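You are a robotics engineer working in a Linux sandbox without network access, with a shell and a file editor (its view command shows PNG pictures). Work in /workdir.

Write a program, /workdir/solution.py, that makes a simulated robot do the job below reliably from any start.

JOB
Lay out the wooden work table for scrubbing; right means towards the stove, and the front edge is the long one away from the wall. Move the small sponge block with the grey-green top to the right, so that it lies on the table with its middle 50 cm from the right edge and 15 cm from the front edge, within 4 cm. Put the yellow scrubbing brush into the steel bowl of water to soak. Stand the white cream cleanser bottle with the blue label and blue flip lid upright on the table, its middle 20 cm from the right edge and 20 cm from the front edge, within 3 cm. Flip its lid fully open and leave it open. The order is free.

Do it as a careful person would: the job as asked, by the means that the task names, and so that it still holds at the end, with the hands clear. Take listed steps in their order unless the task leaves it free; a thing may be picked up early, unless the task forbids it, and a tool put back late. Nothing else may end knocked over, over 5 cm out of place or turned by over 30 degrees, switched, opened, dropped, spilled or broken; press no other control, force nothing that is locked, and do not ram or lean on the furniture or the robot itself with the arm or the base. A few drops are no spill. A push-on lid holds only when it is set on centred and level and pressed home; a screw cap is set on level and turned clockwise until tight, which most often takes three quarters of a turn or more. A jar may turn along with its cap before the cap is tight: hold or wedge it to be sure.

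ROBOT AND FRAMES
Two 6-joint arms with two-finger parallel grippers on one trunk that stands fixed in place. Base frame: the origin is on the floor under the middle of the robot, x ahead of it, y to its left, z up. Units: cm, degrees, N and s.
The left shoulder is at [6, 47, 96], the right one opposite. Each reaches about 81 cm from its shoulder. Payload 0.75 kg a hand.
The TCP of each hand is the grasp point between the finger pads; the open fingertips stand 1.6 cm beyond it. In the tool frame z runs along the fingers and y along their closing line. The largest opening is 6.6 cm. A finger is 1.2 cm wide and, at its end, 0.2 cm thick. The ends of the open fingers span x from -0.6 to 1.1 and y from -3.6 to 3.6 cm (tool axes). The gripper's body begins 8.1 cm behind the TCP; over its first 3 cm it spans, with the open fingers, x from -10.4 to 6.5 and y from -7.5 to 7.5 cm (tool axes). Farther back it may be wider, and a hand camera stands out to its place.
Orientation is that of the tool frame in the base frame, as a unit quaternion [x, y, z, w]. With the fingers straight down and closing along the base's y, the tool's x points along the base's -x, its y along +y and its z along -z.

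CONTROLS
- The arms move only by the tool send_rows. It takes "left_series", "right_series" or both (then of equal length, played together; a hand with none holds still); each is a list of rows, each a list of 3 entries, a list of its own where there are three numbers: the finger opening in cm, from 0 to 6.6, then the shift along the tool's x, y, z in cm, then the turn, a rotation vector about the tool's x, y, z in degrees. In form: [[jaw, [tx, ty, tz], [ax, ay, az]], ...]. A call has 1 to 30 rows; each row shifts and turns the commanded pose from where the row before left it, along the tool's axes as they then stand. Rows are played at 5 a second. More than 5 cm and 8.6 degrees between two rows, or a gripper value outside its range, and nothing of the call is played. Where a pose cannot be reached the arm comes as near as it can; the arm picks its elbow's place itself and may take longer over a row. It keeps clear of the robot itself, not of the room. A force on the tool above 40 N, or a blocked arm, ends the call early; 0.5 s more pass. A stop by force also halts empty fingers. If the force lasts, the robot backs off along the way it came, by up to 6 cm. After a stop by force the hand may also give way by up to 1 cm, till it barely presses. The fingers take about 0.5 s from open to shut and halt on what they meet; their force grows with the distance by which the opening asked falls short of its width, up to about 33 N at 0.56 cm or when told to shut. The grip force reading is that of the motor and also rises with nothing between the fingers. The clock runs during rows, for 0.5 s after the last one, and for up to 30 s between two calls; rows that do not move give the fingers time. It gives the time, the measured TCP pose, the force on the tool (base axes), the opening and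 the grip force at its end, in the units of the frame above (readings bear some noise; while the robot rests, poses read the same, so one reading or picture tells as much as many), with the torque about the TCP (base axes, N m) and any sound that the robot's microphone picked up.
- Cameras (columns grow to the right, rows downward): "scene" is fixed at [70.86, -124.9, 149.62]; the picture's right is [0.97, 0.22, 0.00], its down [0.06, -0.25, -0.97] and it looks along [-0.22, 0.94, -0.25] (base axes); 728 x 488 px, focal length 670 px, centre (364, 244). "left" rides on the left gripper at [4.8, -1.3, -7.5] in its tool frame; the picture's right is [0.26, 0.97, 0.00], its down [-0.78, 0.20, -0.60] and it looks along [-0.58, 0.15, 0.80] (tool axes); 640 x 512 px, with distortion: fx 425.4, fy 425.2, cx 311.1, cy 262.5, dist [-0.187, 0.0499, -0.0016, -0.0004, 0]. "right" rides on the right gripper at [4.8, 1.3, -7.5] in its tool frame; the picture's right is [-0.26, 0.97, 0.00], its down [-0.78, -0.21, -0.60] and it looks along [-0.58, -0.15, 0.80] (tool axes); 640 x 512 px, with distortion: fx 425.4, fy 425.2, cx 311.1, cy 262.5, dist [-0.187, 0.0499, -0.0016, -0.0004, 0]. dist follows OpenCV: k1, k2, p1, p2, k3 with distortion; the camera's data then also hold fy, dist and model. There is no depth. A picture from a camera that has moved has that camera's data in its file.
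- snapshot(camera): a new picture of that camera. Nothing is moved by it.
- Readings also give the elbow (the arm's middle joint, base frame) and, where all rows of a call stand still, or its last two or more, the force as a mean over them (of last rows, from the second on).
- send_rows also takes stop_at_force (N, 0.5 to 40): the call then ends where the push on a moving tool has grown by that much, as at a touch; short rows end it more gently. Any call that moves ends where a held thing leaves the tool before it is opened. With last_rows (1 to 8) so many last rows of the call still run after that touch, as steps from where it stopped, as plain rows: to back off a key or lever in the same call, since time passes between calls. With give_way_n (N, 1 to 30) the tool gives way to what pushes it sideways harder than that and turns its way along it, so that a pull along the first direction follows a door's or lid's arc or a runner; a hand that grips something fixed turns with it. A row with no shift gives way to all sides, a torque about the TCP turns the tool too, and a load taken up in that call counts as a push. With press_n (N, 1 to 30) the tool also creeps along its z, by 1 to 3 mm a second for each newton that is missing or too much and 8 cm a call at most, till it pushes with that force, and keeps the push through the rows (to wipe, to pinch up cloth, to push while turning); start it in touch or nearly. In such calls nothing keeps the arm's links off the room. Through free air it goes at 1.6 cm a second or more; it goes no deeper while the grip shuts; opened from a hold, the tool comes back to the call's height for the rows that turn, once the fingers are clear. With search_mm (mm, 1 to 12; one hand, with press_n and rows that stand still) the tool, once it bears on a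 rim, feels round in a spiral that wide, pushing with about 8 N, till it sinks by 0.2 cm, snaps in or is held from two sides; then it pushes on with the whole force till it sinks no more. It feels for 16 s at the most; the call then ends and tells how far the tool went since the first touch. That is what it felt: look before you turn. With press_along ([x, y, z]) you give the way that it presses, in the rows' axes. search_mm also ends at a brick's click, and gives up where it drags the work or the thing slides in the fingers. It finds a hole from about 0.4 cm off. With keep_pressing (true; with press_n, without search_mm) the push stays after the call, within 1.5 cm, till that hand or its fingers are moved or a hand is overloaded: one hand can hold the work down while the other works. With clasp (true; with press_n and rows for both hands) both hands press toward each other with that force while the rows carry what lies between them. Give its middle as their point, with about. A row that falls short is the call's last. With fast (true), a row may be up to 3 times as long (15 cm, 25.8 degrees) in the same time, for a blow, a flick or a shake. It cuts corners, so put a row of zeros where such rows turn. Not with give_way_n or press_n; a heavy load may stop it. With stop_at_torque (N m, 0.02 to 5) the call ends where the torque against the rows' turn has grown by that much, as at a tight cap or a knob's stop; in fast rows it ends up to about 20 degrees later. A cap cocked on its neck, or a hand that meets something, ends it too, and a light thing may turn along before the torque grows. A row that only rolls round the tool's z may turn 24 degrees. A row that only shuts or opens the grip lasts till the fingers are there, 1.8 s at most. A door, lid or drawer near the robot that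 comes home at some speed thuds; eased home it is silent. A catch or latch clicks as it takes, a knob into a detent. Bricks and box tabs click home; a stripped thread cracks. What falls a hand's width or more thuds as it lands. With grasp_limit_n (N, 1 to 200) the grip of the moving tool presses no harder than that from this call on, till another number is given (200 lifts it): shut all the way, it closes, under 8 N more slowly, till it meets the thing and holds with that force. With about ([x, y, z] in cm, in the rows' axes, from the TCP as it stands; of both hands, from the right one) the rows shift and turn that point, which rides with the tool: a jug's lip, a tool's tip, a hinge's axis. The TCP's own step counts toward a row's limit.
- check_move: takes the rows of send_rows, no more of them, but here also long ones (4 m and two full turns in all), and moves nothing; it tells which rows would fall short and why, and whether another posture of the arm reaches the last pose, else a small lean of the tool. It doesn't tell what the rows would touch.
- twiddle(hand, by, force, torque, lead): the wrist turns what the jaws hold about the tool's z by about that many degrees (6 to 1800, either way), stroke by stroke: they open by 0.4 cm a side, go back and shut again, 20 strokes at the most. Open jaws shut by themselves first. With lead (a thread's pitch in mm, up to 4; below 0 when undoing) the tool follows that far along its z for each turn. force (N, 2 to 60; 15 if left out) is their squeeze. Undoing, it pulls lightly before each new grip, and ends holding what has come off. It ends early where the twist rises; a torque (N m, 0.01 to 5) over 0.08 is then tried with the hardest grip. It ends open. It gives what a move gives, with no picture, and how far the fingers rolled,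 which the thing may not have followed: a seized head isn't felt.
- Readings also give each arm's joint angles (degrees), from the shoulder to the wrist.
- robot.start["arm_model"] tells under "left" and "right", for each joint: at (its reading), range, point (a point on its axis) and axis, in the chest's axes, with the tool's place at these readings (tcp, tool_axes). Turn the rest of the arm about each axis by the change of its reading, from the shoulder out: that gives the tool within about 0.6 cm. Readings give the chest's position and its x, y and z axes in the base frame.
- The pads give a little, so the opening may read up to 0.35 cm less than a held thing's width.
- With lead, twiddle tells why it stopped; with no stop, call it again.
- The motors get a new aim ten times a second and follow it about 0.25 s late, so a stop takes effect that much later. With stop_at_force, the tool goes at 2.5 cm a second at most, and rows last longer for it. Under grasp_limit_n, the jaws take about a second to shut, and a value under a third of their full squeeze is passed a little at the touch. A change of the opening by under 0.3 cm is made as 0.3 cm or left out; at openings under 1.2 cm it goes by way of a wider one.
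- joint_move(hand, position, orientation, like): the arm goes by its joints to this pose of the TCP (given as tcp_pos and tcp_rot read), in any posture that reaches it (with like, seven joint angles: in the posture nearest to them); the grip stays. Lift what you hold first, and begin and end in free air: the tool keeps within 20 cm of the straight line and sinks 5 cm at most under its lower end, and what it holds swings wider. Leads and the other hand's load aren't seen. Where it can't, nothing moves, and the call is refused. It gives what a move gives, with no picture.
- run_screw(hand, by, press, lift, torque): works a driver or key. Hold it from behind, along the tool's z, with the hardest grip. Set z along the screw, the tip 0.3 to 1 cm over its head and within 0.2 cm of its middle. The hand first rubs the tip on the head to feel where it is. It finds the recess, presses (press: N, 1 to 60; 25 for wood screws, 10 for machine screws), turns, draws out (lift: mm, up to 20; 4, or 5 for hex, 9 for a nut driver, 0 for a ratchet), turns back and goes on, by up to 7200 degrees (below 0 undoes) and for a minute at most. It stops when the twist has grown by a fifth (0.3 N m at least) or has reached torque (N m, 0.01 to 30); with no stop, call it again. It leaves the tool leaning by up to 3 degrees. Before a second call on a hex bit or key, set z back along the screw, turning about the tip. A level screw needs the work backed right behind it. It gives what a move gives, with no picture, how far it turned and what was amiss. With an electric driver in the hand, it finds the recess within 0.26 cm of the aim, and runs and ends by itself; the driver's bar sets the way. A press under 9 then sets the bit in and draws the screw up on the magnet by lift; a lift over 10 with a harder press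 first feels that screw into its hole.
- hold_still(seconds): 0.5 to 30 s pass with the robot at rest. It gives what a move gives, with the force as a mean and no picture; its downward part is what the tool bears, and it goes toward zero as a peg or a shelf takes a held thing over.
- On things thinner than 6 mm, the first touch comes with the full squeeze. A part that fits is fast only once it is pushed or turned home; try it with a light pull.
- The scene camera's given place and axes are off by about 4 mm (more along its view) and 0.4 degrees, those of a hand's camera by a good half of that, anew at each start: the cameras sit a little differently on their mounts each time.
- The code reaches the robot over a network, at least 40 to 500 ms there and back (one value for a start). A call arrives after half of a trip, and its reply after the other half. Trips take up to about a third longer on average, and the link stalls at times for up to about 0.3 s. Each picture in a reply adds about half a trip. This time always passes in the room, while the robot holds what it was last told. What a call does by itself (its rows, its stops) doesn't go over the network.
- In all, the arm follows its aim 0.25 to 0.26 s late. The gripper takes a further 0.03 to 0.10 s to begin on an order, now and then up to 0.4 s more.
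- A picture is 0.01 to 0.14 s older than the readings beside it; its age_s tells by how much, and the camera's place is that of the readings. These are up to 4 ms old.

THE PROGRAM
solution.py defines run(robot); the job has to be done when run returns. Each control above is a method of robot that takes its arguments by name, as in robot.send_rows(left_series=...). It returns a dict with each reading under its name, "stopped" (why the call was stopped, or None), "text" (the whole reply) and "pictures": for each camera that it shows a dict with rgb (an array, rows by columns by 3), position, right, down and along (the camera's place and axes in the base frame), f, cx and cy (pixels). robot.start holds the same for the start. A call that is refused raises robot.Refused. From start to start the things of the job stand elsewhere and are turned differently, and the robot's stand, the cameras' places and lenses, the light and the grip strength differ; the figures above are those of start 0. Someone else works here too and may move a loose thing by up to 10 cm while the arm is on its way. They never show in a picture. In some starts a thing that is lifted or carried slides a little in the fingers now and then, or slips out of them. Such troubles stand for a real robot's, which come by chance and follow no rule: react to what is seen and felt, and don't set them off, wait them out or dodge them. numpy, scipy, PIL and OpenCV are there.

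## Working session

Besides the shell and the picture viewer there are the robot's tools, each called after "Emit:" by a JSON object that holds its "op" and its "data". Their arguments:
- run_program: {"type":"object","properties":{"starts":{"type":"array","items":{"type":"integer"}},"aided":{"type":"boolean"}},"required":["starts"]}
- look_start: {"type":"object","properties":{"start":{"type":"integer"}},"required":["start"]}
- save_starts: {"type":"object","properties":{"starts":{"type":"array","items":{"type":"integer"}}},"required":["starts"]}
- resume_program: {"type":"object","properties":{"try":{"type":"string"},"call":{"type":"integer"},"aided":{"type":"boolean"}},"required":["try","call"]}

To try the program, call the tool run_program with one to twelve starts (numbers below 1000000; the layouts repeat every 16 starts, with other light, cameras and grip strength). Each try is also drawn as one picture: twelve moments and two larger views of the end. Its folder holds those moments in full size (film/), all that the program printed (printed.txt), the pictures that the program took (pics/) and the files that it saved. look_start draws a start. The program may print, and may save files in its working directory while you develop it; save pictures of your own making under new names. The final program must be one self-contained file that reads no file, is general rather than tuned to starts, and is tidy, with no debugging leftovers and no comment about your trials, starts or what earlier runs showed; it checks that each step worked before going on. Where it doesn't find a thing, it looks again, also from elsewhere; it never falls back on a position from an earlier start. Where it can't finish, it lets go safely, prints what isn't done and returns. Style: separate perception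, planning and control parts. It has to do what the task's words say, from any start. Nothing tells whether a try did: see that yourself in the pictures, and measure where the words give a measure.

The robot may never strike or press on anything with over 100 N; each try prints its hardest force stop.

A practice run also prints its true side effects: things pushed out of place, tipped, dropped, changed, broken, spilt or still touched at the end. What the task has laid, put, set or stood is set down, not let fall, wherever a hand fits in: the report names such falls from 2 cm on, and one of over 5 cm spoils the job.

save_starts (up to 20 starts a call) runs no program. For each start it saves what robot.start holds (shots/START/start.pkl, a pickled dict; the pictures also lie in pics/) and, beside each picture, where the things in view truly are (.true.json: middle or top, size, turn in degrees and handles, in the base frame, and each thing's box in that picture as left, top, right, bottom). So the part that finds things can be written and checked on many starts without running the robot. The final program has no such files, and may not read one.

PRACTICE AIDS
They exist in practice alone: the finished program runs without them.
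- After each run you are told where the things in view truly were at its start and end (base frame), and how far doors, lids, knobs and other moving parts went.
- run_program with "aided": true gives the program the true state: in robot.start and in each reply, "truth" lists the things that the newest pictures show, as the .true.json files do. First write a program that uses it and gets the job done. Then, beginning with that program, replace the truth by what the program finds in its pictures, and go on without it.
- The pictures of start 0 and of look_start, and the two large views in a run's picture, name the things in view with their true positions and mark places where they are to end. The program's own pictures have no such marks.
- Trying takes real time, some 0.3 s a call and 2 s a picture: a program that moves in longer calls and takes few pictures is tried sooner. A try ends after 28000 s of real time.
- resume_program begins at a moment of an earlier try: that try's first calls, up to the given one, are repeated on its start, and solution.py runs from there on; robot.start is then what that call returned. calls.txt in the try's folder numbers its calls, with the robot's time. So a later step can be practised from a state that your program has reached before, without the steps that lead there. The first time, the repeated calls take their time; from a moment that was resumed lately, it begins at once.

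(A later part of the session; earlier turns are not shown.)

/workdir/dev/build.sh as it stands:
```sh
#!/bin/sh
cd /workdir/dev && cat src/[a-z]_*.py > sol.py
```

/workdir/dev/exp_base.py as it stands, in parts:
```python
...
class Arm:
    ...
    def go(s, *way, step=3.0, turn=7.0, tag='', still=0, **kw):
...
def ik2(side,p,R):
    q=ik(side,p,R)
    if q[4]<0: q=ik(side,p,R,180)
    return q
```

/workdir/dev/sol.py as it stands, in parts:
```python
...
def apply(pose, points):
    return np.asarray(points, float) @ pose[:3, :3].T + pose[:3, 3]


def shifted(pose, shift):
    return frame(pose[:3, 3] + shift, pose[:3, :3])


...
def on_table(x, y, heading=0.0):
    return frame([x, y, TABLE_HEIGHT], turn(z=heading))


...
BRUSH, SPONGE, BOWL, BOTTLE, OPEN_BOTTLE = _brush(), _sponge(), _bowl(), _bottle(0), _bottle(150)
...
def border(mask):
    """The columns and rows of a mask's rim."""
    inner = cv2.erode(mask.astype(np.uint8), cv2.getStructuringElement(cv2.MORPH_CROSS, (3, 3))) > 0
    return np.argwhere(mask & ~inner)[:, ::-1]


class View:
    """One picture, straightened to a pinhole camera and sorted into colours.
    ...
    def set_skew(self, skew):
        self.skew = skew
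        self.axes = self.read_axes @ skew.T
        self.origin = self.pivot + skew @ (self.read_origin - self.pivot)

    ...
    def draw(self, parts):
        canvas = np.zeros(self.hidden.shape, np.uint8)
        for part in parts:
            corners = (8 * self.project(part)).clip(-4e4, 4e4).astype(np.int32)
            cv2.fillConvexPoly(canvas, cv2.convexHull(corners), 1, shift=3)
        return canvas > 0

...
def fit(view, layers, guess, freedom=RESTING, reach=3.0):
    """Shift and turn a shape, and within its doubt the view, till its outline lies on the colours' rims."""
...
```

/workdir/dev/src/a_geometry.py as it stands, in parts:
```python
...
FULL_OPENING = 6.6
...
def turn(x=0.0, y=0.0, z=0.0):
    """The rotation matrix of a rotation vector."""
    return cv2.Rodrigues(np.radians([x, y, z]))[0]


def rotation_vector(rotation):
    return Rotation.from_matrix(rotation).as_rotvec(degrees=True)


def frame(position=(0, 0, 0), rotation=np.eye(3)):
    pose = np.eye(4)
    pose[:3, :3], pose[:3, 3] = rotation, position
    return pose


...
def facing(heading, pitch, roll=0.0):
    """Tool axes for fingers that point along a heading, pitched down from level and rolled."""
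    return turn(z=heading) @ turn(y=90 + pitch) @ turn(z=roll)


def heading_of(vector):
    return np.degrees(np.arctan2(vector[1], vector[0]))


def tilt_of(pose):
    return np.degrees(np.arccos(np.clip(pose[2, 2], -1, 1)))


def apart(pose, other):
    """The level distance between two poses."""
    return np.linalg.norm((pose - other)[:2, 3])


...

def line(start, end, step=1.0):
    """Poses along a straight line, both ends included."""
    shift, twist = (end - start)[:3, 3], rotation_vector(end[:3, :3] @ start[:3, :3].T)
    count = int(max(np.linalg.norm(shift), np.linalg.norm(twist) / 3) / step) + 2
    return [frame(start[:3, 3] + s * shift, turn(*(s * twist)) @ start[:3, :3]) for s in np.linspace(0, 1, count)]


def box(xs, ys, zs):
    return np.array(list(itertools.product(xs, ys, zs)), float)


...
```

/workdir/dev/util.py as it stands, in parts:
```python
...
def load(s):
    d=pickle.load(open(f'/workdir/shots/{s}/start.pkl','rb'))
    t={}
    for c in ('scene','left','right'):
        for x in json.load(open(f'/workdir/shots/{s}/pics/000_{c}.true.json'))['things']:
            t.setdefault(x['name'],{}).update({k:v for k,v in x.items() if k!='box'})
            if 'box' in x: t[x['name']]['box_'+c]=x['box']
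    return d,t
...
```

```bash
cd /workdir/dev; cat src/b_perception.py; cat t1.py
```

```text
# ======================================================================================
# Perception
# ======================================================================================

SEARCH_AREA = ((15.0, 90.0), (-55.0, 75.0))  # the x and y that the hands can work in
MAP_STEP = 0.4


def grown(mask, pixels):
    return cv2.dilate(mask.astype(np.uint8), np.ones((2 * pixels + 1,) * 2, np.uint8)) > 0


def shrunk(mask, pixels):
    return ~grown(~mask, pixels)


def border(mask):
    """The columns and rows of a mask's rim."""
    inner = cv2.erode(mask.astype(np.uint8), cv2.getStructuringElement(cv2.MORPH_CROSS, (3, 3))) > 0
    return np.argwhere(mask & ~inner)[:, ::-1]


class View:
    """One picture, straightened to a pinhole camera and sorted into colours.

    A hand's camera is turned by some degrees from where it is read, about the TCP. `skew` holds
    the part of that turn that has been measured, and `doubt` the size of what is left of it.
    """

    def __init__(self, picture, tint=None, tool=None, opening=FULL_OPENING):
        self.read_origin = np.array(picture["position"], float)
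        self.read_axes = np.array([picture["right"], picture["down"], picture["along"]], float)
        self.pivot = self.read_origin if tool is None else tool[:3, 3]
        self.doubt = 0.4 if tool is None else 3.5
        self.set_skew(np.eye(3))
        self._straighten(picture)
        if tool is not None:
            self.hidden |= grown(self.draw([apply(tool, part) for part in finger_parts(opening)]), 11)
        self._sort_colours(tint)

    def _straighten(self, picture):
        rgb = np.asarray(picture["rgb"])
        height, width = rgb.shape[:2]
        pad = 50 if "dist" in picture else 0
        self.focal, self.centre = picture["f"], np.array([picture["cx"], picture["cy"]]) + pad
        lens = np.array([[self.focal, 0, picture["cx"]], [0, picture.get("fy", self.focal), picture["cy"]], [0, 0, 1]])
        pinhole = np.array([[self.focal, 0, self.centre[0]], [0, self.focal, self.centre[1]], [0, 0, 1]])
        cols, rows = cv2.initUndistortRectifyMap(lens, np.array(picture.get("dist", np.zeros(5)), float), None,
                                                 pinhole, (width + 2 * pad, height + 2 * pad), cv2.CV_32FC1)
        self.rgb = cv2.remap(rgb, cols, rows, cv2.INTER_LINEAR, borderMode=cv2.BORDER_REPLICATE)
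        self.hidden = (cols < 1) | (rows < 1) | (cols > width - 2) | (rows > height - 2)

    def _sort_colours(self, tint):
        """Colours are judged against the table's own tint, which takes out the cast of light and camera."""
        logs = np.log(cv2.GaussianBlur(self.rgb.astype(np.float32), (0, 0), 0.9) + 3)
        red, blue, light = logs[..., 0] - logs[..., 1], logs[..., 2] - logs[..., 1], logs[..., 1]
        self.levels = self.on_level(np.dstack(np.meshgrid(*map(np.arange, red.shape[::-1]))), TABLE_HEIGHT)
        woody = (self.rgb.max(2) > 80) & (np.abs(red - 0.27) < 0.19) & (np.abs(blue + 0.45) < 0.2)
        woody &= in_search_area(self.levels) & ~self.hidden
        self.tint = np.array([0.26, -0.42, 4.85]) if tint is None else tint
        if woody.sum() > 20000:
            self.tint = np.median(np.c_[red[woody], blue[woody], light[woody]], axis=0)
        red, cool, light = red - self.tint[0], blue - self.tint[1], light - self.tint[2]
        green, lit = -(red + 0.72 * cool), logs.max(2) > np.log(45)
        colours = {"yellow": (green > 0.17) & (cool < -0.08) & lit,
                   "green": (green > 0.05) & (cool > 0.15) & (cool < 0.45) & lit,
                   "blue": (cool > 0.62) & lit,
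                   "grey": (cool > 0.17) & (cool < 0.55),
                   "not wood": (cool > 0.18) | (green > 0.17),
                   "wood": (np.abs(cool) < 0.16) & (np.abs(green) < 0.1) & (red < 0.12) & (light > -0.42)}
        self.masks = {name: grown(shrunk(grown(mask, 1), 2), 1) & ~self.hidden for name, mask in colours.items()}

    def set_skew(self, skew):
        self.skew = skew
        self.axes = self.read_axes @ skew.T
        self.origin = self.pivot + skew @ (self.read_origin - self.pivot)

    def project(self, points):
        local = (points - self.origin) @ self.axes.T
        return self.centre + self.focal * local[..., :2] / np.maximum(local[..., 2:], 0.5)

    def rays(self, pixels):
        slopes = (np.asarray(pixels, float) - self.centre) / self.focal
        return np.concatenate([slopes, np.ones_like(slopes[..., :1])], axis=-1) @ self.axes

    def on_level(self, pixels, height):
        rays = self.rays(pixels)
        return self.origin + rays * ((height - self.origin[2]) / np.minimum(rays[..., 2:], -1e-3))

    def pixels_per_cm(self, point):
        return self.focal / max((point - self.origin) @ self.axes[2], 4.0)

    def draw(self, parts):
        canvas = np.zeros(self.hidden.shape, np.uint8)
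        for part in parts:
            corners = (8 * self.project(part)).clip(-4e4, 4e4).astype(np.int32)
            cv2.fillConvexPoly(canvas, cv2.convexHull(corners), 1, shift=3)
        return canvas > 0

    def edges(self, colour):
        """The rim of a colour, but for where it only runs into something that hides it."""
        points = border(self.masks[colour])
        return points[~grown(self.hidden, 2)[points[:, 1], points[:, 0]]].astype(float)

    def sample(self, colour, points):
        """At each point in space: 1 where the colour shows, 0 where it doesn't, and whether it is in sight."""
        cols, rows = np.moveaxis(self.project(points).astype(np.float32), -1, 0)
        shows, sight = (cv2.remap(mask.astype(np.float32), cols, rows, cv2.INTER_LINEAR)
                        for mask in (self.masks[colour], ~self.hidden))
        ahead = (points - self.origin) @ self.axes[2] > 1
        return shows * ahead, sight * ahead

    def align_with_grain(self, grain, stiff_axis):
        """Measure the skew from the table's grain, whose true direction is known.

        The grain says nothing of turns about itself; there it helps that the arm errs little about
        the axis of its shoulder and elbow.
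        """
        wood = shrunk(self.masks["wood"], 7) & in_search_area(self.levels)
        shade = cv2.GaussianBlur(self.rgb[..., 1].astype(np.float32), (0, 0), 1.2)
        across, down = cv2.Sobel(shade, -1, 1, 0), cv2.Sobel(shade, -1, 0, 1)
        rows, cols = 6 * np.argwhere(wood[::6, ::6]).T
        a, b, c = (cv2.GaussianBlur(product * wood, (0, 0), 5)[rows, cols]
                   for product in (across * across, across * down, down * down))
        clear = np.hypot(2 * b, a - c) > 0.8 * (a + c) + 1e-6
        pixels, angles = np.c_[cols, rows][clear], 0.5 * np.arctan2(2 * b, a - c)[clear]
        if len(pixels) < 500:
            return
        normals = np.cross(self.rays(pixels), self.rays(pixels + np.c_[-np.sin(angles), np.cos(angles)]))
        normals /= np.linalg.norm(normals, axis=1, keepdims=True)

        def misfit(skew):
            slant = np.degrees(normals @ turn(*skew).T @ grain)
            return np.r_[softened(slant / 1.5) * np.sqrt(60 / len(slant)), skew / 3.5, skew @ stiff_axis / 0.8]

        self.set_skew(turn(*least_squares(misfit, np.zeros(3)).x))
        self.doubt = 1.2


def in_search_area(points):
    (x0, x1), (y0, y1) = SEARCH_AREA
    return (points[..., 0] > x0) & (points[..., 0] < x1) & (points[..., 1] > y0) & (points[..., 1] < y1)


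def softened(errors):
    """Residuals whose squares sum to a Cauchy loss, so that outliers count for little."""
    return np.sign(errors) * np.sqrt(np.log1p(errors ** 2))


def beyond_outline(view, parts, pixels):
    """How far each pixel lies outside the outline that convex parts have together (inside: below 0)."""
    distances = []
    for part in parts:
        corners = view.project(part)
        corners = corners[cv2.convexHull(corners.astype(np.float32), returnPoints=False)[:, 0]]
        sides = np.roll(corners, -1, axis=0) - corners
        normals = sides[:, ::-1] * [1, -1] / (np.linalg.norm(sides, axis=1, keepdims=True) + 1e-9)
        distances.append((pixels @ normals.T - (corners * normals).sum(1)).max(1))
    return np.min(distances, axis=0) + 0.5


@dataclass
class Sighting:
    pose: np.ndarray
    score: float  # 0 to 1: how well the shape, at this pose, explains the picture
    skew: np.ndarray  # the view's skew, as refined by the fit


RESTING = (8.0, 8.0, 0.5, 0.3, 0.3, 60.0)  # how far a thing may be from a guess: x, y, z, and turns about them
LOOSE = (3.0, 3.0, 3.0, 20.0, 20.0, 30.0)


def match(view, layers, pose):
    """How well coloured parts at a pose fill their colours and meet those colours' rims."""
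    scores = []
    for colour, parts in layers.items():
        parts = [apply(pose, part) for part in parts]
        whole = view.draw(parts)
        visible, rim, edges = whole & ~view.hidden, border(whole), view.edges(colour)
        rim = rim[~grown(view.hidden, 2)[rim[:, 1], rim[:, 0]]]
        if len(rim) < 25 or len(edges) == 0:
            continue
        scale = view.pixels_per_cm(parts[0].mean(0))
        met = cKDTree(edges).query(rim)[0] < 1.5 + 0.2 * scale
        in_sight = min(1.0, 3 * len(rim) / cv2.arcLength(cv2.convexHull(
            view.project(np.concatenate(parts)).astype(np.float32)), True))
        scores.append(view.masks[colour][visible].mean() * met.mean() * in_sight)
    return float(np.mean(scores)) if scores else 0.0


def fit(view, layers, guess, freedom=RESTING, reach=3.0):
    """Shift and turn a shape, and within its doubt the view, till its outline lies on the colours' rims."""
    skew = view.skew
    middle = np.concatenate([part for parts in layers.values() for part in parts]).mean(0)
    anchor = apply(guess, middle)
    scale = view.pixels_per_cm(anchor)
    spreads = np.r_[freedom, [view.doubt] * 3]
    edges = {colour: view.edges(colour) for colour in layers}

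    def pose_at(state):
        view.set_skew(turn(*state[6:]) @ skew)
        return frame(anchor + state[:3], turn(*state[3:6]) @ guess[:3, :3]) @ frame(-middle)

    def distances(state, colour, pixels):
        pose = pose_at(state)
        return beyond_outline(view, [apply(pose, part) for part in layers[colour]], pixels)

    state = np.zeros(9)
    for gate in (reach, reach / 2, 0.8, 0.45):
        near = {colour: pixels[np.abs(distances(state, colour, pixels)) < gate * scale + 2]
                for colour, pixels in edges.items() if len(pixels)}
        near = {colour: pixels[::len(pixels) // 150 + 1] for colour, pixels in near.items() if len(pixels) > 15}
        if not near:
            break

        def misfit(state):
            parts = [softened(distances(state, colour, pixels) / (gate * scale / 5 + 0.5)) * np.sqrt(60 / len(pixels))
                     for colour, pixels in near.items()]
            return np.concatenate(parts + [state / spreads])

        state = least_squares(misfit, state, x_scale=np.minimum(spreads, [1] * 3 + [5] * 6), max_nfev=15).x
    pose = pose_at(state)
    sighting = Sighting(pose, match(view, layers, pose), view.skew)
    view.set_skew(skew)
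    return sighting


def map_grid(xs, ys, height):
    return np.dstack(np.meshgrid(np.arange(*xs, MAP_STEP), np.arange(*ys, MAP_STEP), height, indexing="ij"))


def patches(view, colour, height, radius, count=4):
    """The places, at a height over the table, where a round patch of a colour stands out most."""
    grid = map_grid(*SEARCH_AREA, TABLE_HEIGHT + height)
    shows, sight = view.sample(colour, grid)

    def share(size):
        disc = cv2.getStructuringElement(cv2.MORPH_ELLIPSE, (2 * int(size / MAP_STEP) + 1,) * 2).astype(np.float32)
        return cv2.filter2D(shows, -1, disc) / np.maximum(cv2.filter2D(sight, -1, disc), 0.5 * disc.sum())

    strength = cv2.GaussianBlur(share(radius) - 0.8 * share(1.6 * radius), (0, 0), 2)
    found = []
    while len(found) < count and strength.max() > 0.08:
        found.append(grid[np.unravel_index(strength.argmax(), strength.shape)])
        strength[np.linalg.norm(grid - found[-1], axis=2) < 1.5 * radius + 2] = 0
    return found


def detect(view, kind, rest=np.eye(4)):
    """The best sighting of a thing anywhere in a view, lying on the table in a given way; or None."""
    colour, parts = next(iter(kind.layers.items()))
    guesses = []
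    for spot in patches(view, colour, *kind.spot):
        poses = [on_table(*spot[:2], heading) @ rest for heading in kind.headings]
        filled = [view.masks[colour][view.draw([apply(pose, part) for part in parts])].sum() for pose in poses]
        guesses += [poses[i] for i in np.argsort(filled)[::-1][:2]]
    best = max((fit(view, kind.layers, guess) for guess in guesses), key=lambda s: s.score, default=None)
    if best is None:
        return None
    if len(kind.headings) > 1:
        turned = [frame(best.pose[:3, 3], turn(z=angle) @ best.pose[:3, :3]) for angle in (60, 120, 180)]
        best = max([best] + [fit(view, kind.layers, guess) for guess in turned], key=lambda s: s.score)
    return best if in_search_area(best.pose[:3, 3]) else None


from sol import *
import glob,json,time,sys
from util import loadpic,montage
np.set_printoptions(precision=1, suppress=True, linewidth=200)
def tr(run): return {t['name']:t for t in json.load(open(f'{run}/truth.json'))}
def mkview(f,tint=None,jaw=6.6,align=True):
    p=loadpic(f); cam=f.split('_')[-1][:-4]
    if cam=='scene': return View(p,tint)
    sg=1 if cam=='right' else -1
    Rt=np.array([[-0.256*sg,0.967,0],[-0.776,-0.205*sg,-0.596],[-0.577,-0.152*sg,0.802]])
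    R=np.array([p['right'],p['down'],p['along']]).T@Rt; T=frame(np.array(p['position'])-R@[4.78,1.22*sg,-7.55],R)
    v=View(p,tint,T,jaw); v.tool=T
    w=T[:3,3]-20*T[:3,2]-[6,-47*sg,96]; a=np.radians(heading_of(w))
    if align: v.align_with_grain(np.array([0,1.,0]),np.array([-np.sin(a),np.cos(a),0]))
    return v
def outline(im,v,layers,pose,col=(255,0,0)):
    for parts in layers.values():
        b=border(v.draw([apply(pose,p) for p in parts])); im[b[:,1],b[:,0]]=col
NAMES={'brush':'scrubbing brush','sponge':'white scrub sponge','bowl':'steel mixing bowl','bottle':'cream cleanser'}
if __name__=='__main__':
  for cam,i in [(a.split(':')[0],int(a.split(':')[1])) for a in sys.argv[1:]]:
    print(cam,i); t0=time.time()
    for s in (0,1,2,3,5,6,9,10,11,12,14,15):
        run=f'../runs/004_start{s}'; T=tr(run)
        v=mkview(sorted(glob.glob(f'{run}/pics/*_{cam}.png'))[i]); out=f'{s:2d} '
        for k in (BRUSH,BOTTLE,BOWL,SPONGE):
            t=T[NAMES[k.name]]; d=detect(v,k)
            if d is None or d.score<0.15: out+=f'| {k.name[:3]} -{" "*20}'; continue
            yaw={'sponge':85,'bottle':0}.get(k.name,t.get('yaw')); m=360 if k is BRUSH else 180
            e=d.pose[:2,3]-t['centre'][:2]; dy=(heading_of(d.pose[:,0])-yaw+m/2)%m-m/2
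            out+=f'| {k.name[:3]} {d.score:.2f} {e[0]:5.1f} {e[1]:5.1f} {0 if k is BOWL else dy:4.0f}'
        print(out)
    print('time',(time.time()-t0)/12)
```

```bash
cd /workdir/dev; cat exp_base.py; cat util.py; cat mont.py; ls /workdir /workdir/runs /workdir/runs/004_start0 /workdir/runs/004_start0/pics
```

```text
import numpy as np, cv2, json, time
from scipy.spatial.transform import Rotation as Rot
np.set_printoptions(precision=2, suppress=True, linewidth=200)

def orient(az, pitch, roll=0.0):
    """az: heading of the fingers; pitch: 0 level, 90 straight down; roll about the fingers."""
    R0 = np.array([[0,0,1],[0,1,0],[-1,0,0]],float)
    return Rot.from_euler('ZY',[az,pitch],degrees=True).as_matrix() @ R0 @ Rot.from_euler('z',roll,degrees=True).as_matrix()

class Arm:
    def __init__(s, robot, side):
        s.robot, s.side = robot, side
        s.take(robot.start)
        s.p, s.R = s.mp.copy(), s.mR.copy()
        s.jaw = min(6.6, robot.start[side+'_gripper_width'])
    def take(s, r):
        s.r = r
        s.mp = np.array(r[s.side+'_tcp_pos'],float); s.mR = Rot.from_quat(r[s.side+'_tcp_rot']).as_matrix()
        s.F = np.array(r[s.side+'_ft_force']); s.w = r[s.side+'_gripper_width']
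    def show(s, tag=''):
        print(tag, s.side, 't',s.r['t'],'cmd', s.p, 'err', s.mp-s.p, 'rerr', Rot.from_matrix(s.mR@s.R.T).as_rotvec(degrees=True), 'F', s.F, 'w', s.w, s.r[s.side+'_finger_force'], 'q', s.r[s.side+'_joint angles'], 'stop', s.r['stopped'], list(s.r.get('pictures',{})))
    def rows(s, way, step=3.0, turn=7.0):
        out=[]; p,R=s.p,s.R
        for p1,R1 in way:
            p1=np.array(p1,float); R1=R if R1 is None else R1
            rv=Rot.from_matrix(R.T@R1).as_rotvec(degrees=True)
            n=int(max(1,np.ceil(np.linalg.norm(p1-p)/step),np.ceil(np.linalg.norm(rv)/turn)))
            d=(p1-p)/n
            for i in range(n):
                out.append([s.jaw,(R.T@d).tolist(),(rv/n).tolist()])
                R=R@Rot.from_rotvec(rv/n,degrees=True).as_matrix()
            p=p1
        return out,p,R
    def go(s, *way, step=3.0, turn=7.0, tag='', still=0, **kw):
        rows,p,R=s.rows(way,step,turn)
        rows+= [[s.jaw,[0,0,0],[0,0,0]]]*still
        for i in range(0,len(rows),30):
            r=s.robot.send_rows(**{s.side+'_series':rows[i:i+30]},**kw)
            s.take(r)
            if r['stopped']: break
        s.p,s.R=p,R
        s.show(tag)
        return r
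    def grip(s, w, n=3, **kw):
        s.jaw=w
        r=s.robot.send_rows(**{s.side+'_series':[[w,[0,0,0],[0,0,0]]]*n},**kw); s.take(r); s.show('grip'); return r
def thing(r,name):
    for t in r.get('truth',[]):
        if t['name']==name: return t

SH={'left':np.array([6,47,96.]),'right':np.array([6,-47,96.])}
UP,FO,HA,OFF=np.hypot(30,6),30.0,20.0,np.degrees(np.arctan2(6,30))
def ik(side,p,R,q4ref=0):
    w=np.array(p)-HA*R[:,2]-SH[side]
    az=np.degrees(np.arctan2(w[1],w[0])); r=np.hypot(w[0],w[1]); d=np.hypot(r,w[2])
    if d>UP+FO: return None
    a=np.degrees(np.arccos((UP**2+d*d-FO**2)/(2*UP*d))); b=np.degrees(np.arccos((UP**2+FO**2-d*d)/(2*UP*FO)))
    q2=90-np.degrees(np.arctan2(w[2],r))-a-OFF; q3=180-b+OFF
    M=orient(az,q2+q3-90).T@R
    q4,q5,q6=Rot.from_matrix(M).as_euler('ZYZ',degrees=True)
    if abs((q4-q4ref+180)%360-180)>90: q4,q5,q6=(q4+360)%360-180,-q5,(q6+360)%360-180
    return np.array([az,q2,q3,q4,q5,q6])
def fk(side,q):
    Rz=Rot.from_euler('z',q[0],degrees=True).as_matrix()
    a=np.radians(q[1]+OFF); Rf=orient(q[0],q[1]+q[2]-90)
    w=SH[side]+Rz@[UP*np.sin(a),0,UP*np.cos(a)]+FO*Rf[:,2]
    R=Rf@Rot.from_euler('ZYZ',q[3:],degrees=True).as_matrix()
    return w+HA*R[:,2],R
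LOG=[]
def jgo(A,p,R,step=4.0):
    q0=ik(A.side,A.p,A.R); q1=ik2(A.side,p,R); q0=ik2(A.side,A.p,A.R)
    n=int(max(2,np.ceil(np.abs((q1-q0)*[1,1,1,.6,.6,.6]).max()/step*1.0)))
    A.go(*[fk(A.side,q0+(q1-q0)*k/n) for k in range(1,n+1)],step=4.9,turn=8.5)
    qm=ik2(A.side,A.mp,A.mR)
    LOG.append(dict(side=A.side,q0=q0.tolist(),q1=q1.tolist(),qm=qm.tolist()))
def ik2(side,p,R):
    q=ik(side,p,R)
    if q[4]<0: q=ik(side,p,R,180)
    return q
import json,pickle,numpy as np,cv2
from PIL import Image
def load(s):
    d=pickle.load(open(f'/workdir/shots/{s}/start.pkl','rb'))
    t={}
    for c in ('scene','left','right'):
        for x in json.load(open(f'/workdir/shots/{s}/pics/000_{c}.true.json'))['things']:
            t.setdefault(x['name'],{}).update({k:v for k,v in x.items() if k!='box'})
            if 'box' in x: t[x['name']]['box_'+c]=x['box']
    return d,t
def loadpic(path):
    p=json.load(open(path.replace('.png','.json')))
    p['rgb']=np.array(Image.open(path).convert('RGB'))
    return p
def proj(p,X):
    R=np.array([p['right'],p['down'],p['along']],float)
    Xc=(np.atleast_2d(X)-np.array(p['position']))@R.T
    K=np.array([[p['f'],0,p['cx']],[0,p.get('fy',p['f']),p['cy']],[0,0,1]])
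    u,_=cv2.projectPoints(Xc,np.zeros(3),np.zeros(3),K,np.array(p.get('dist',np.zeros(5)),float))
    return u[:,0]
def montage(ims,cols,path,scale=1.0):
    h=max(i.shape[0] for i in ims); w=max(i.shape[1] for i in ims)
    rows=(len(ims)+cols-1)//cols
    W=np.zeros((rows*h,cols*w,3),np.uint8)
    for k,i in enumerate(ims):
        if i.ndim==2: i=np.dstack([i]*3)
        W[(k//cols)*h:(k//cols)*h+i.shape[0],(k%cols)*w:(k%cols)*w+i.shape[1]]=i
    if scale!=1: W=cv2.resize(W,None,fx=scale,fy=scale,interpolation=cv2.INTER_AREA if scale<1 else cv2.INTER_CUBIC)
    Image.fromarray(W).save(path)
def ortho(p,origin,ex,ey,half,res=20):
    """orthographic resampling of picture p on the plane origin + a*ex + b*ey, with a cm grid"""
    a=np.arange(-half[0]*res,half[0]*res)/res; b=np.arange(half[1]*res,-half[1]*res,-1)/res
    A,B=np.meshgrid(a,b); X=np.array(origin)+A[...,None]*np.array(ex)+B[...,None]*np.array(ey)
    u=proj(p,X.reshape(-1,3)).reshape(*A.shape,2).astype(np.float32)
    im=cv2.remap(p['rgb'],u[...,0],u[...,1],cv2.INTER_CUBIC); o=im.copy()
    for k in range(0,im.shape[1],res): cv2.line(o,(k,0),(k,im.shape[0]),(255,0,0) if k==half[0]*res else (0,0,0),1)
    for k in range(0,im.shape[0],res): cv2.line(o,(0,k),(im.shape[1],k),(255,0,0) if k==half[1]*res else (0,0,0),1)
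    return cv2.addWeighted(im,0.75,o,0.25,0)
import sys,glob
from util import *
# usage: mont.py run cols scale name...
run=glob.glob(f'/workdir/runs/{sys.argv[1]}*')[0]; cols=int(sys.argv[2]); sc=float(sys.argv[3])
ims=[]
for n in sys.argv[4:]:
    for f in sorted(glob.glob(f'{run}/pics/{n}*.png')) or sorted(glob.glob(f'{run}/{n}*.png')):
        im=np.array(Image.open(f).convert('RGB')); cv2.putText(im,f.split('/')[-1][:-4],(5,20),0,0.7,(0,255,0),2); ims.append(im)
montage(ims,cols,'/workdir/pics/a.png',sc)
/workdir:
dev
pics
runs
shots
solution.py
start0

/workdir/runs:
002_start0
003_start0
004_start0
004_start1
004_start10
004_start11
004_start12
004_start14
004_start15
004_start2
004_start3
004_start5
004_start6
004_start9

/workdir/runs/004_start0:
calls.txt
film
film.png
log.json
pics
printed.txt
solution.py
truth.json

/workdir/runs/004_start0/pics:
000_left.json
000_left.png
000_right.json
000_right.png
000_scene.json
000_scene.png
002_right.json
002_right.png
005_right.json
005_right.png
007_right.json
007_right.png
011_right.json
011_right.png
014_left.json
014_left.png
017_left.json
017_left.png
019_left.json
019_left.png
026_left.json
026_left.png
028_left.json
028_left.png
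```

View /workdir/start0/pics/000_scene.png

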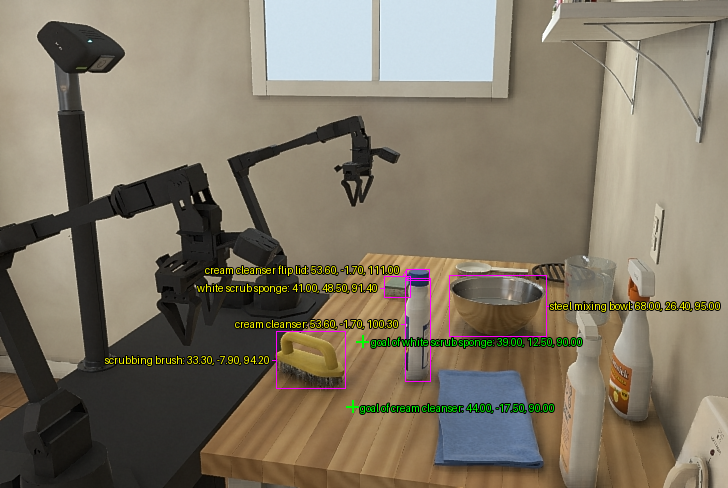

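```bash
cd /workdir/dev; python3 mont.py 002_start0 2 1.0 011_right 020_left; cat ../runs/004_start0/truth.json; python3 - <<'E'
from util import *
for s in range(16):
    d,t=load(s)
    g=lambda n:(np.round(t[n]['centre'][:2],0).tolist(),t[n].get('yaw')) if n in t else None
    print(s,'br',g('scrubbing brush'),'bot',g('cream cleanser'),'bowl',g('steel mixing bowl'),'sp',g('white scrub sponge'))
E
```

```text
[{"name": "white scrub sponge", "centre": [41.0, 48.5, 91.4], "corners": [[44.3, 52.8, 92.7], [38.5, 53.3, 92.6], [37.7, 44.2, 92.6], [43.5, 43.7, 92.6]], "top_z": 92.7}, {"name": "work table", "top": [61.0, 23.5, 90.0], "size": [120.0, 72.0], "yaw": -90.0}, {"name": "scrubbing brush", "centre": [33.3, -7.9, 94.2], "size": [16.3, 6.3, 8.4], "yaw": -24.0, "tilt": 0, "foot_top_z": [90.0, 98.4], "handles": [[32.4, -7.5, 97.5]]}, {"name": "steel mixing bowl", "centre": [68.0, 26.4, 95.0], "size": [22.0, 21.7, 10.0], "yaw": 91.0, "tilt": 0, "foot_top_z": [90.0, 100.0]}, {"name": "cream cleanser", "centre": [53.6, -1.7, 100.3], "size": [8.0, 4.6, 20.5], "yaw": -90.0, "tilt": 0, "foot_top_z": [90.0, 110.5]}, {"name": "cream cleanser flip lid", "centre": [53.6, -1.7, 111.0], "handles": [[51.4, -1.7, 110.7]], "moves": "turns", "axis": [0.0, 1.0, 0.0], "pivot": [55.6, -1.7, 110.7], "now": -0.0, "shut_open": [0.0, 150.0]}]0 br ([33.0, -8.0], -24.0) bot ([54.0, -2.0], -90.0) bowl ([68.0, 26.0], 91.0) sp ([41.0, 48.0], None)
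1 br ([32.0, -23.0], 17.0) bot ([50.0, 1.0], -90.0) bowl ([60.0, 29.0], 11.0) sp ([41.0, 48.0], None)
2 br ([31.0, -13.0], 72.0) bot ([47.0, 0.0], -90.0) bowl ([59.0, 22.0], -155.0) sp ([41.0, 48.0], None)
3 br ([49.0, -20.0], -113.0) bot ([51.0, -6.0], -90.0) bowl ([70.0, 20.0], 66.0) sp ([46.0, 44.0], None)
4 br ([40.0, -14.0], 41.0) bot ([52.0, -7.0], -90.0) bowl ([66.0, 24.0], 63.0) sp ([46.0, 44.0], None)
5 br ([47.0, -24.0], 141.0) bot ([50.0, -2.0], -90.0) bowl ([53.0, 24.0], 43.0) sp ([41.0, 48.0], None)
6 br ([33.0, -11.0], -79.0) bot ([52.0, 2.0], -90.0) bowl ([70.0, 21.0], -65.0) sp ([46.0, 48.0], None)
7 br ([39.0, -22.0], -155.0) bot ([52.0, -1.0], -90.0) bowl ([57.0, 30.0], -78.0) sp ([41.0, 48.0], None)
8 br ([37.0, -15.0], -116.0) bot ([49.0, -0.0], -90.0) bowl ([57.0, 20.0], 67.0) sp ([41.0, 48.0], None)
9 br ([31.0, -24.0], 5.0) bot ([47.0, -1.0], -90.0) bowl ([62.0, 28.0], 3.0) sp ([41.0, 48.0], None)
10 br ([35.0, -14.0], -120.0) bot ([56.0, -4.0], -90.0) bowl ([68.0, 19.0], -111.0) sp ([46.0, 44.0], None)
11 br ([34.0, -4.0], -169.0) bot ([49.0, -0.0], -90.0) bowl ([52.0, 19.0], -69.0) sp ([41.0, 48.0], None)
12 br ([54.0, -16.0], 179.0) bot ([56.0, -5.0], -90.0) bowl ([61.0, 16.0], 107.0) sp ([46.0, 44.0], None)
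13 br ([39.0, -15.0], 36.0) bot ([54.0, -0.0], -90.0) bowl ([65.0, 23.0], 128.0) sp ([41.0, 48.0], None)
14 br ([36.0, -3.0], -27.0) bot ([54.0, -1.0], -90.0) bowl ([53.0, 22.0], 149.0) sp ([41.0, 48.0], None)
15 br ([50.0, -20.0], 59.0) bot ([52.0, -3.0], -90.0) bowl ([66.0, 21.0], 77.0) sp ([41.0, 44.0], None)
```

View /workdir/pics/a.png

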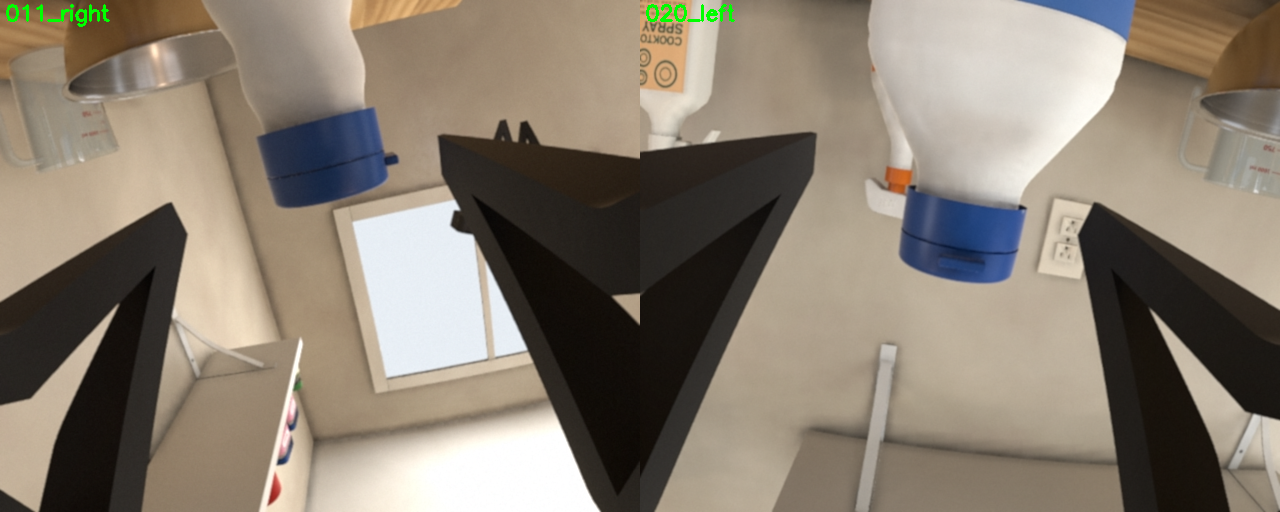

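```bash
cd /workdir/dev; cat > src/c_planning.py <<'E'
# ======================================================================================
# Planning
# ======================================================================================

SHOULDERS = {"left": np.array([6.0, 47.0, 96.0]), "right": np.array([6.0, -47.0, 96.0])}
UPPER_ARM, FOREARM, HAND, ELBOW_OFFSET = 30.594, 30.0, 20.0, 11.31
# Inside the joints' true ranges, and away from the stretched elbow and the stretched wrist.
JOINT_RANGES = np.array([(-110, 110), (-90, 67), (24, 165), (-168, 168), (10, 122), (-172, 172)], float)


def joints_for(side, pose):
    """The joint angles for a tool pose, with the elbow up and the wrist bent forward."""
    wrist = pose[:3, 3] - HAND * pose[:3, 2] - SHOULDERS[side]
    heading, span = heading_of(wrist), np.linalg.norm(wrist)
    at_shoulder, at_elbow = np.degrees(np.arccos(np.clip(
        [(UPPER_ARM ** 2 + span ** 2 - FOREARM ** 2) / (2 * UPPER_ARM * span),
         (UPPER_ARM ** 2 + FOREARM ** 2 - span ** 2) / (2 * UPPER_ARM * FOREARM)], -1, 1)))
    shoulder = np.degrees(np.arccos(wrist[2] / span)) - at_shoulder - ELBOW_OFFSET
    elbow = 180 - at_elbow + ELBOW_OFFSET
    rest = facing(heading, shoulder + elbow - 90).T @ pose[:3, :3]
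    return np.array([heading, shoulder, elbow, heading_of(rest[:, 2]), tilt_of(rest), heading_of(rest[2] * [-1, 1, 1])])


def pose_for(side, joints):
    forearm = facing(joints[0], joints[1] + joints[2] - 90)
    upper_arm = facing(joints[0], joints[1] + ELBOW_OFFSET - 90)
    tool = forearm @ turn(z=joints[3]) @ turn(y=joints[4]) @ turn(z=joints[5])
    return frame(SHOULDERS[side] + UPPER_ARM * upper_arm[:, 2] + FOREARM * forearm[:, 2] + HAND * tool[:, 2], tool)


def joint_margin(side, pose):
    """How many degrees the tightest joint has to spare at a pose; below 0 it is out of reach."""
    joints = joints_for(side, pose)
    return min((joints - JOINT_RANGES[:, 0]).min(), (JOINT_RANGES[:, 1] - joints).min())


def arc(side, start, end):
    """Poses along the way on which all joints turn evenly."""
    first, last = joints_for(side, start), joints_for(side, end)
    count = int(np.abs((last - first) / [1.5, 1.5, 2, 3, 3, 3]).max()) + 2
    return [pose_for(side, joints) for joints in np.linspace(first, last, count)]


E
cat > src/d_control.py <<'E'
# ======================================================================================
# Control
# ======================================================================================


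class Arm:
    """Moves one hand. The joints have friction, so the command is led ahead of where the tool is to go."""

    def __init__(self, robot, side):
        self.robot, self.side = robot, side
        self.opening = FULL_OPENING
        self._note(robot.start)
        self.command = self.pose

    def _note(self, reply):
        self.reply = reply
        self.pose = frame(reply[f"{self.side}_tcp_pos"], Rotation.from_quat(reply[f"{self.side}_tcp_rot"]).as_matrix())
        self.width = reply[f"{self.side}_gripper_width"]

    def _send(self, rows, **options):
        for first in range(0, len(rows), 30):
            reply = self.robot.send_rows(**{f"{self.side}_series": rows[first:first + 30]}, **options)
            self._note(reply)
            if reply["stopped"]:
                return False
        return True

    def play(self, commands, pace=3.0, **options):
        """Send commanded poses as rows of at most `pace` cm. Tells whether all were played."""
        sizes = [max(np.linalg.norm((b - a)[:3, 3]) / pace, np.linalg.norm(rotation_vector((a.T @ b)[:3, :3] * 0 + a[:3, :3].T @ b[:3, :3])) / min(3 * pace, 7.5))
                 for a, b in zip([self.command] + commands, commands)]
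        poses, along = [self.command] + commands, np.cumsum([0] + sizes) + 1e-6 * np.arange(len(sizes) + 1)
        rows, last = [], self.command
        for at in np.linspace(0, along[-1], int(along[-1]) + 2)[1:]:
            index = min(np.searchsorted(along, at), len(sizes))
            share = (at - along[index - 1]) / (along[index] - along[index - 1])
            pose = between(poses[index - 1], poses[index], share)
            step = np.linalg.inv(last) @ pose
            rows.append([self.opening, step[:3, 3].tolist(), rotation_vector(step[:3, :3]).tolist()])
            last = pose
        played = self._send(rows, **options)
        self.command = last if played else self.pose
        return played

    def follow(self, path, pace=3.0, **options):
        """Take the tool along a path that begins where it stands."""
        joints = joints_for(self.side, self.pose)
        lead = joints_for(self.side, self.command) - joints
        commands = []
        for pose in path:
            goal = joints_for(self.side, pose)
            reach = apart(pose, frame(SHOULDERS[self.side]))
            forward = np.array([0.25, 0.25, 0.35, 0.35, 0.35, 0.35])
            backward = -np.array([0.25, 0.027 * reach, 0.6, 0.35, 0.35, 0.35])
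            change = goal - joints
            lead = np.where(change > 0, np.maximum(lead, np.minimum(lead + 3 * change, forward)),
                            np.minimum(lead, np.maximum(lead + 3 * change, backward)))
            commands.append(pose_for(self.side, goal + lead))
            joints = goal
        return self.play(commands, pace, **options)

    def settle(self, target, tolerance=0.2, tries=5):
        """Nudge the tool till its reading is on a pose."""
        for _ in range(tries):
            if np.linalg.norm((target - self.pose)[:3, 3]) < tolerance or not self.follow([target], 1.5):
                break
        return np.linalg.norm((target - self.pose)[:3, 3])

    def move(self, target, pace=2.0, tolerance=0.2):
        return self.follow(line(self.pose, target), pace) and self.settle(target, tolerance) < 1.5

    def set_opening(self, opening, rows=2, **options):
        self.opening = float(opening)
        self._send([[self.opening, [0, 0, 0], [0, 0, 0]]] * rows, **options)

    def look(self, tint=None):
        reply = self.robot.snapshot(camera=self.side)
        self.seen = reply
        return View(reply["pictures"][self.side], tint, self.pose, self.width)


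E
python3 - <<'E'
import re
p='/workdir/dev/src/a_geometry.py'; s=open(p).read()
old=s[s.index('def line('):s.index('def box(')]
new='''def between(start, end, share):
    twist = rotation_vector(end[:3, :3] @ start[:3, :3].T)
    return frame(start[:3, 3] + share * (end - start)[:3, 3], turn(*(share * twist)) @ start[:3, :3])


def separation(start, end):
    """The distance and the angle between two poses."""
    return np.linalg.norm((end - start)[:3, 3]), np.linalg.norm(rotation_vector(end[:3, :3] @ start[:3, :3].T))


def line(start, end):
    """Poses along a straight line, about 1 cm apart, both ends included."""
    distance, angle = separation(start, end)
    return [between(start, end, share) for share in np.linspace(0, 1, int(max(distance, angle / 3)) + 2)]


'''
open(p,'w').write(s.replace(old,new))
p='/workdir/dev/src/d_control.py'; s=open(p).read()
old=s[s.index('        sizes = [max('):s.index('        rows, last = [], self.command')]
new='''        poses = [self.command] + commands
        sizes = [max(np.divide(separation(a, b), (pace, min(3 * pace, 7.5))).max(), 1e-6) for a, b in zip(poses, commands)]
        along = np.cumsum([0] + sizes)
'''
open(p,'w').write(s.replace(old,new))
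E
./build.sh; python3 - <<'E'
import sys; sys.path.insert(0,'/workdir/dev')
from sol import *
import exp_base as eb
np.set_printoptions(precision=1,suppress=True)
for side,p,R in [('right',(53.6,-1.7,103),facing(90,10,180)),('right',(44,-10,103),facing(100,10,180)),('left',(44,-10,110),facing(-80,0,0)),('left',(44,-10,110),facing(-80,10,0)),('left',(44,-10,110),facing(-80,10,180)),('left',(30,47,115.8),facing(0,90,0))]:
    T=frame(p,R); q=joints_for(side,T); print(q,eb.ik2(side,p,R),np.abs(pose_for(side,q)-T).max(),joint_margin(side,T))
E
```

```text
[28.3 43.3 60.7 86.3 60.4 79.5] [28.3 43.3 60.7 86.3 60.4 79.5] 2.842170943040401e-14 23.709281994920566
[23.  25.8 91.9 87.  73.9 63.9] [23.  25.8 91.9 87.  73.9 63.9] 1.4210854715202004e-14 41.243071973081165
[ -47.2   34.1   70.4 -111.2   35.5  115.4] [ -47.2   34.1   70.4 -111.2   35.5  115.4] 7.105427357601002e-15 25.501488798892694
[-47.4  33.1  65.3 -84.6  32.2  89.9] [-47.4  33.1  65.3 -84.6  32.2  89.9] 1.4210854715202004e-14 22.20926879118916
[-47.4  33.1  65.3 -84.6  32.2 -90.1] [-47.4  33.1  65.3 -84.6  32.2 -90.1] 1.4210854715202004e-14 22.20926879118916
[  0.  -19.7  91.1   0.  108.5   0. ] [  0.  -19.7  91.1   0.  108.5   0. ] 1.4210854715202004e-14 13.476616185190224
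```

```bash
cd /workdir/dev; cat > xb.py <<'E'
from sol import *
import json
np.set_printoptions(precision=2,suppress=True,linewidth=200)
def thing(r,name):
    for t in r.get('truth',[]):
        if t['name']==name: return t
def show(A,tag=''):
    r=A.reply
    print(tag,A.side,'t',r['t'],'pos',A.pose[:3,3],'cmd-pos',(A.command-A.pose)[:3,3],'F',r[A.side+'_ft_force'],'w',A.width,r[A.side+'_finger_force'],r['stopped'] or '', [l for l in r['text'].split('\n') if 'sound' in l.lower() or 'hear' in l.lower()])
def rpy(T): return f"{T[:3,3]} head {heading_of(T[:,0]):.1f} tilt {tilt_of(T):.1f}"
def tb(A):
    b=thing(A.seen,'cream cleanser'); l=thing(A.seen,'cream cleanser flip lid')
    print('   truth',b and (b['centre'],b['yaw'],b['tilt']),l and l['now'])
def overlay(v,layers,s,name):
    im=v.rgb.copy(); old=v.skew; v.set_skew(s.skew)
    for parts in layers.values():
        b=border(v.draw([apply(s.pose,p) for p in parts])); im[b[:,1],b[:,0]]=(255,0,0)
    v.set_skew(old)
    cv2.imwrite(name,im[...,::-1])
E
cat > ../solution.py <<'E'
import sys; sys.path.insert(0,'/workdir/dev')
from xb import *
def run(robot):
    R,L=Arm(robot,'right'),Arm(robot,'left')
    b=thing(robot.start,'cream cleanser'); O=on_table(*b['centre'][:2],0)
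    G=frame([0,0,12.5],facing(90,10,180))
    pre=O@G@frame([0,0,-13])
    R.follow(arc('right',R.pose,shifted(pre,[0,0,10])),4); show(R)
    R.move(pre); show(R,'pre')
    v=R.look(); s=fit(v,BOTTLE.layers,O); print(rpy(s.pose),s.score,rotation_vector(s.skew)); overlay(v,BOTTLE.layers,s,'o1.png'); tb(R)
    def read(T,s): return frame(T[:3,3],s.skew.T@T[:3,:3])
    R.move(read(s.pose@G@frame([0,0,-6.5]),s)); show(R,'near')
    v=R.look(); v.set_skew(s.skew); s=fit(v,BOTTLE.layers,s.pose); print(rpy(s.pose),s.score,rotation_vector(s.skew)); overlay(v,BOTTLE.layers,s,'o2.png'); tb(R)
    R.move(read(s.pose@G,s),1.5); show(R,'at')
    R.look(); tb(R)
    R.set_opening(0,3,grasp_limit_n=25); show(R,'grip')
    R.look(); tb(R)
    at=R.pose
    R.move(shifted(at,[0,0,1.5]),1.0); show(R,'lift'); R.look(); tb(R)
    spot=on_table(48,-11,8)@np.linalg.inv(s.pose)@at
    R.move(shifted(spot,[0,0,1.5]),1.5); show(R,'over'); R.look(); tb(R)
    R.move(shifted(spot,[0,0,-0.2]),0.7,0.4); show(R,'down'); R.look(); tb(R)
    O=on_table(48,-11,8)
    F=frame([0,0,19.6],facing(-90,5,0))
    pre=O@F@frame([0,0,-9])
    L.follow(arc('left',L.pose,shifted(pre,[0,0,8])),4); show(L)
    L.move(pre); show(L,'pre')
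    v=L.look(); s=fit(v,{'blue':BOTTLE.layers['blue']},O); print(rpy(s.pose),s.score,rotation_vector(s.skew)); overlay(v,BOTTLE.layers,s,'o3.png'); tb(L)
    L.move(read(s.pose@F@frame([0,0,-4]),s)); show(L,'near')
    v=L.look(); v.set_skew(s.skew); s=fit(v,{'blue':BOTTLE.layers['blue']},s.pose); print(rpy(s.pose),s.score,rotation_vector(s.skew)); overlay(v,BOTTLE.layers,s,'o4.png'); tb(L)
    L.move(read(s.pose@F,s)); show(L,'at')
    v=L.look(); v.set_skew(s.skew); s=fit(v,{'blue':BOTTLE.layers['blue']},s.pose); print(rpy(s.pose),s.score,rotation_vector(s.skew)); overlay(v,BOTTLE.layers,s,'o5.png'); tb(L)
    robot.snapshot(camera='scene')
    import pickle; pickle.dump(dict(s=s,L=L.command,R=R.command),open('state.pkl','wb'))
E
```

```text
(no output)
```

Emit:
{"op": "run_program", "data": {"starts": [0], "aided": true}}

```text
start 0: the program ran to its end; ended at 58 s after 51 calls; force stops 1, the hardest at 40 N; side effects: cream is still touched; picture: runs/005_start0/film.png
truly, at the start (base frame, cm): white scrub sponge middle [41.0, 48.5, 91.4]; work table top [61.0, 23.5, 90.0], turned -90.0 degrees; scrubbing brush middle [33.3, -7.9, 94.2], turned -24.0 degrees; steel mixing bowl middle [68.0, 26.4, 95.0], turned 91.0 degrees; cream cleanser middle [53.6, -1.7, 100.3], turned -90.0 degrees; cream cleanser flip lid middle [53.6, -1.7, 111.0], turned to -0.0 degrees (shut 0.0, open 150.0)
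truly, at the end (base frame, cm): white scrub sponge middle [41.0, 48.5, 91.4]; work table top [61.0, 23.5, 90.0], turned -90.0 degrees; scrubbing brush middle [33.3, -7.9, 94.2], turned -24.0 degrees; steel mixing bowl middle [68.0, 26.4, 95.0], turned 91.0 degrees; cream cleanser middle [48.4, -12.0, 101.2], turned -92.0 degrees; cream cleanser flip lid middle [47.8, -12.1, 111.9], turned to -0.0 degrees (shut 0.0, open 150.0); blue microfiber cloth middle [67.7, -15.9, 90.6], its own corners [[61.2, -33.3, 90.3], [62.5, -33.2, 91.0], [58.1, -1.3, 90.9], [57.9, -1.2, 90.3]], 52% lying open; cooktop spray bottle middle [82.4, -30.4, 102.2], turned -84.0 degrees
truly, parts that move: cream cleanser flip lid turns from 0 (shut) to 150 (open) degrees: -0 at the start, -0 to -0 on the way, -0 at the end; kitchen cleaner spray bottle trigger turns from 0 (shut) to 20 (open) degrees: -0 at the start, -0 to -0 on the way, -0 at the end; cooktop spray trigger turns from 0 (shut) to 24 (open) degrees: -0 at the start, -0 to -0 on the way, -0 at the end
 right t 4.0 pos [ 53.57 -14.42 114.68] cmd-pos [0.14 0.18 0.32] F [-22.1, -7.6, -5.9] w 6.6 0.0  []
pre right t 10.3 pos [ 53.48 -14.36 104.65] cmd-pos [-0.53 -0.07  2.04] F [22.8, 5.0, -2.8] w 6.6 0.0  []
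[52.52 -0.77 89.57] head -0.3 tilt 0.0 0.9168352466378449 [ 3.3  -0.01 -0.08]
   truth ([53.6, -1.7, 100.3], -90.0, 0) -0.0
near right t 16.2 pos [ 52.4   -7.08 103.33] cmd-pos [-0.4  -0.04  2.33] F [24.1, 8.2, -1.4] w 6.6 0.1  []
[52.49 -0.89 89.19] head 10.0 tilt 0.0 0.9313500804139571 [ 2.57  0.01 -0.12]
   truth ([53.6, -1.7, 100.3], -90.0, 0) -0.0
at right t 22.4 pos [ 52.43  -0.93 101.61] cmd-pos [-0.45 -0.11  3.44] F [-2.5, -1.3, -9.1] w 6.6 0.1  []
   truth ([53.6, -1.7, 100.3], -90.0, 0) -0.0
grip right t 24.7 pos [ 52.35  -0.97 102.06] cmd-pos [-0.37 -0.07  2.99] F [12.2, 5.5, 0.2] w 4.56 22.2  []
   truth ([53.0, -1.8, 100.3], -89.0, 3) -0.0
lift right t 29.9 pos [ 52.51  -0.89 103.59] cmd-pos [-0.65 -0.41  5.82] F [25.8, 13.7, -12.5] w 4.56 23.0  []
   truth ([53.1, -1.7, 101.9], -89.0, 3) -0.0
over right t 31.2 pos [ 52.53  -1.26 102.69] cmd-pos [0. 0. 0.] F [-29.6, -15.7, -8.2] w 4.53 21.0 stopped in row 2 (right hand): the force on the tool passed its limit at 40 N (the readings are from after the stop); the commanded pose is now the measured one []
   truth ([53.1, -2.0, 100.8], -89.0, 2) -0.0
down right t 36.8 pos [ 47.7  -11.09 102.56] cmd-pos [-0.05 -0.42  2.16] F [23.8, 9.2, -10.7] w 4.53 21.7  []
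   truth ([48.4, -11.8, 100.7], -91.0, 2) -0.0
 left t 41.3 pos [ 46.69  -2.18 117.93] cmd-pos [ 0.06 -0.18  0.74] F [-16.9, 14.7, -5.4] w 6.6 0.0  []
pre left t 42.9 pos [ 46.65  -2.27 110.37] cmd-pos [ 0.22  0.17 -0.01] F [1.9, -4.6, 6.5] w 6.6 0.1  []
[ 46.62 -13.01  89.02] head 14.1 tilt 0.1 0.9351377322229341 [ 8.11  0.67 -0.  ]
   truth ([48.4, -11.9, 100.8], -91.0, 2) -0.0
near left t 49.5 pos [ 45.45  -9.18 109.06] cmd-pos [-0.4   0.33  2.85] F [5.8, -6.1, -3.2] w 6.6 0.1  []
[ 47.22 -13.4   90.31] head 32.1 tilt 0.1 0.41165450987368796 [10.67  4.48 -0.25]
   truth ([48.4, -11.9, 101.0], -92.0, 3) -0.0
at left t 56.7 pos [ 47.18 -13.29 110.07] cmd-pos [-0.16  0.88  3.53] F [15.1, -23.9, -2.5] w 6.6 0.0  []
[ 47.86 -12.9   91.55] head 85.4 tilt 0.1 0.28161074325733465 [ 7.98  6.49 -0.83]
   truth ([48.4, -12.0, 101.2], -92.0, 3) -0.0
```

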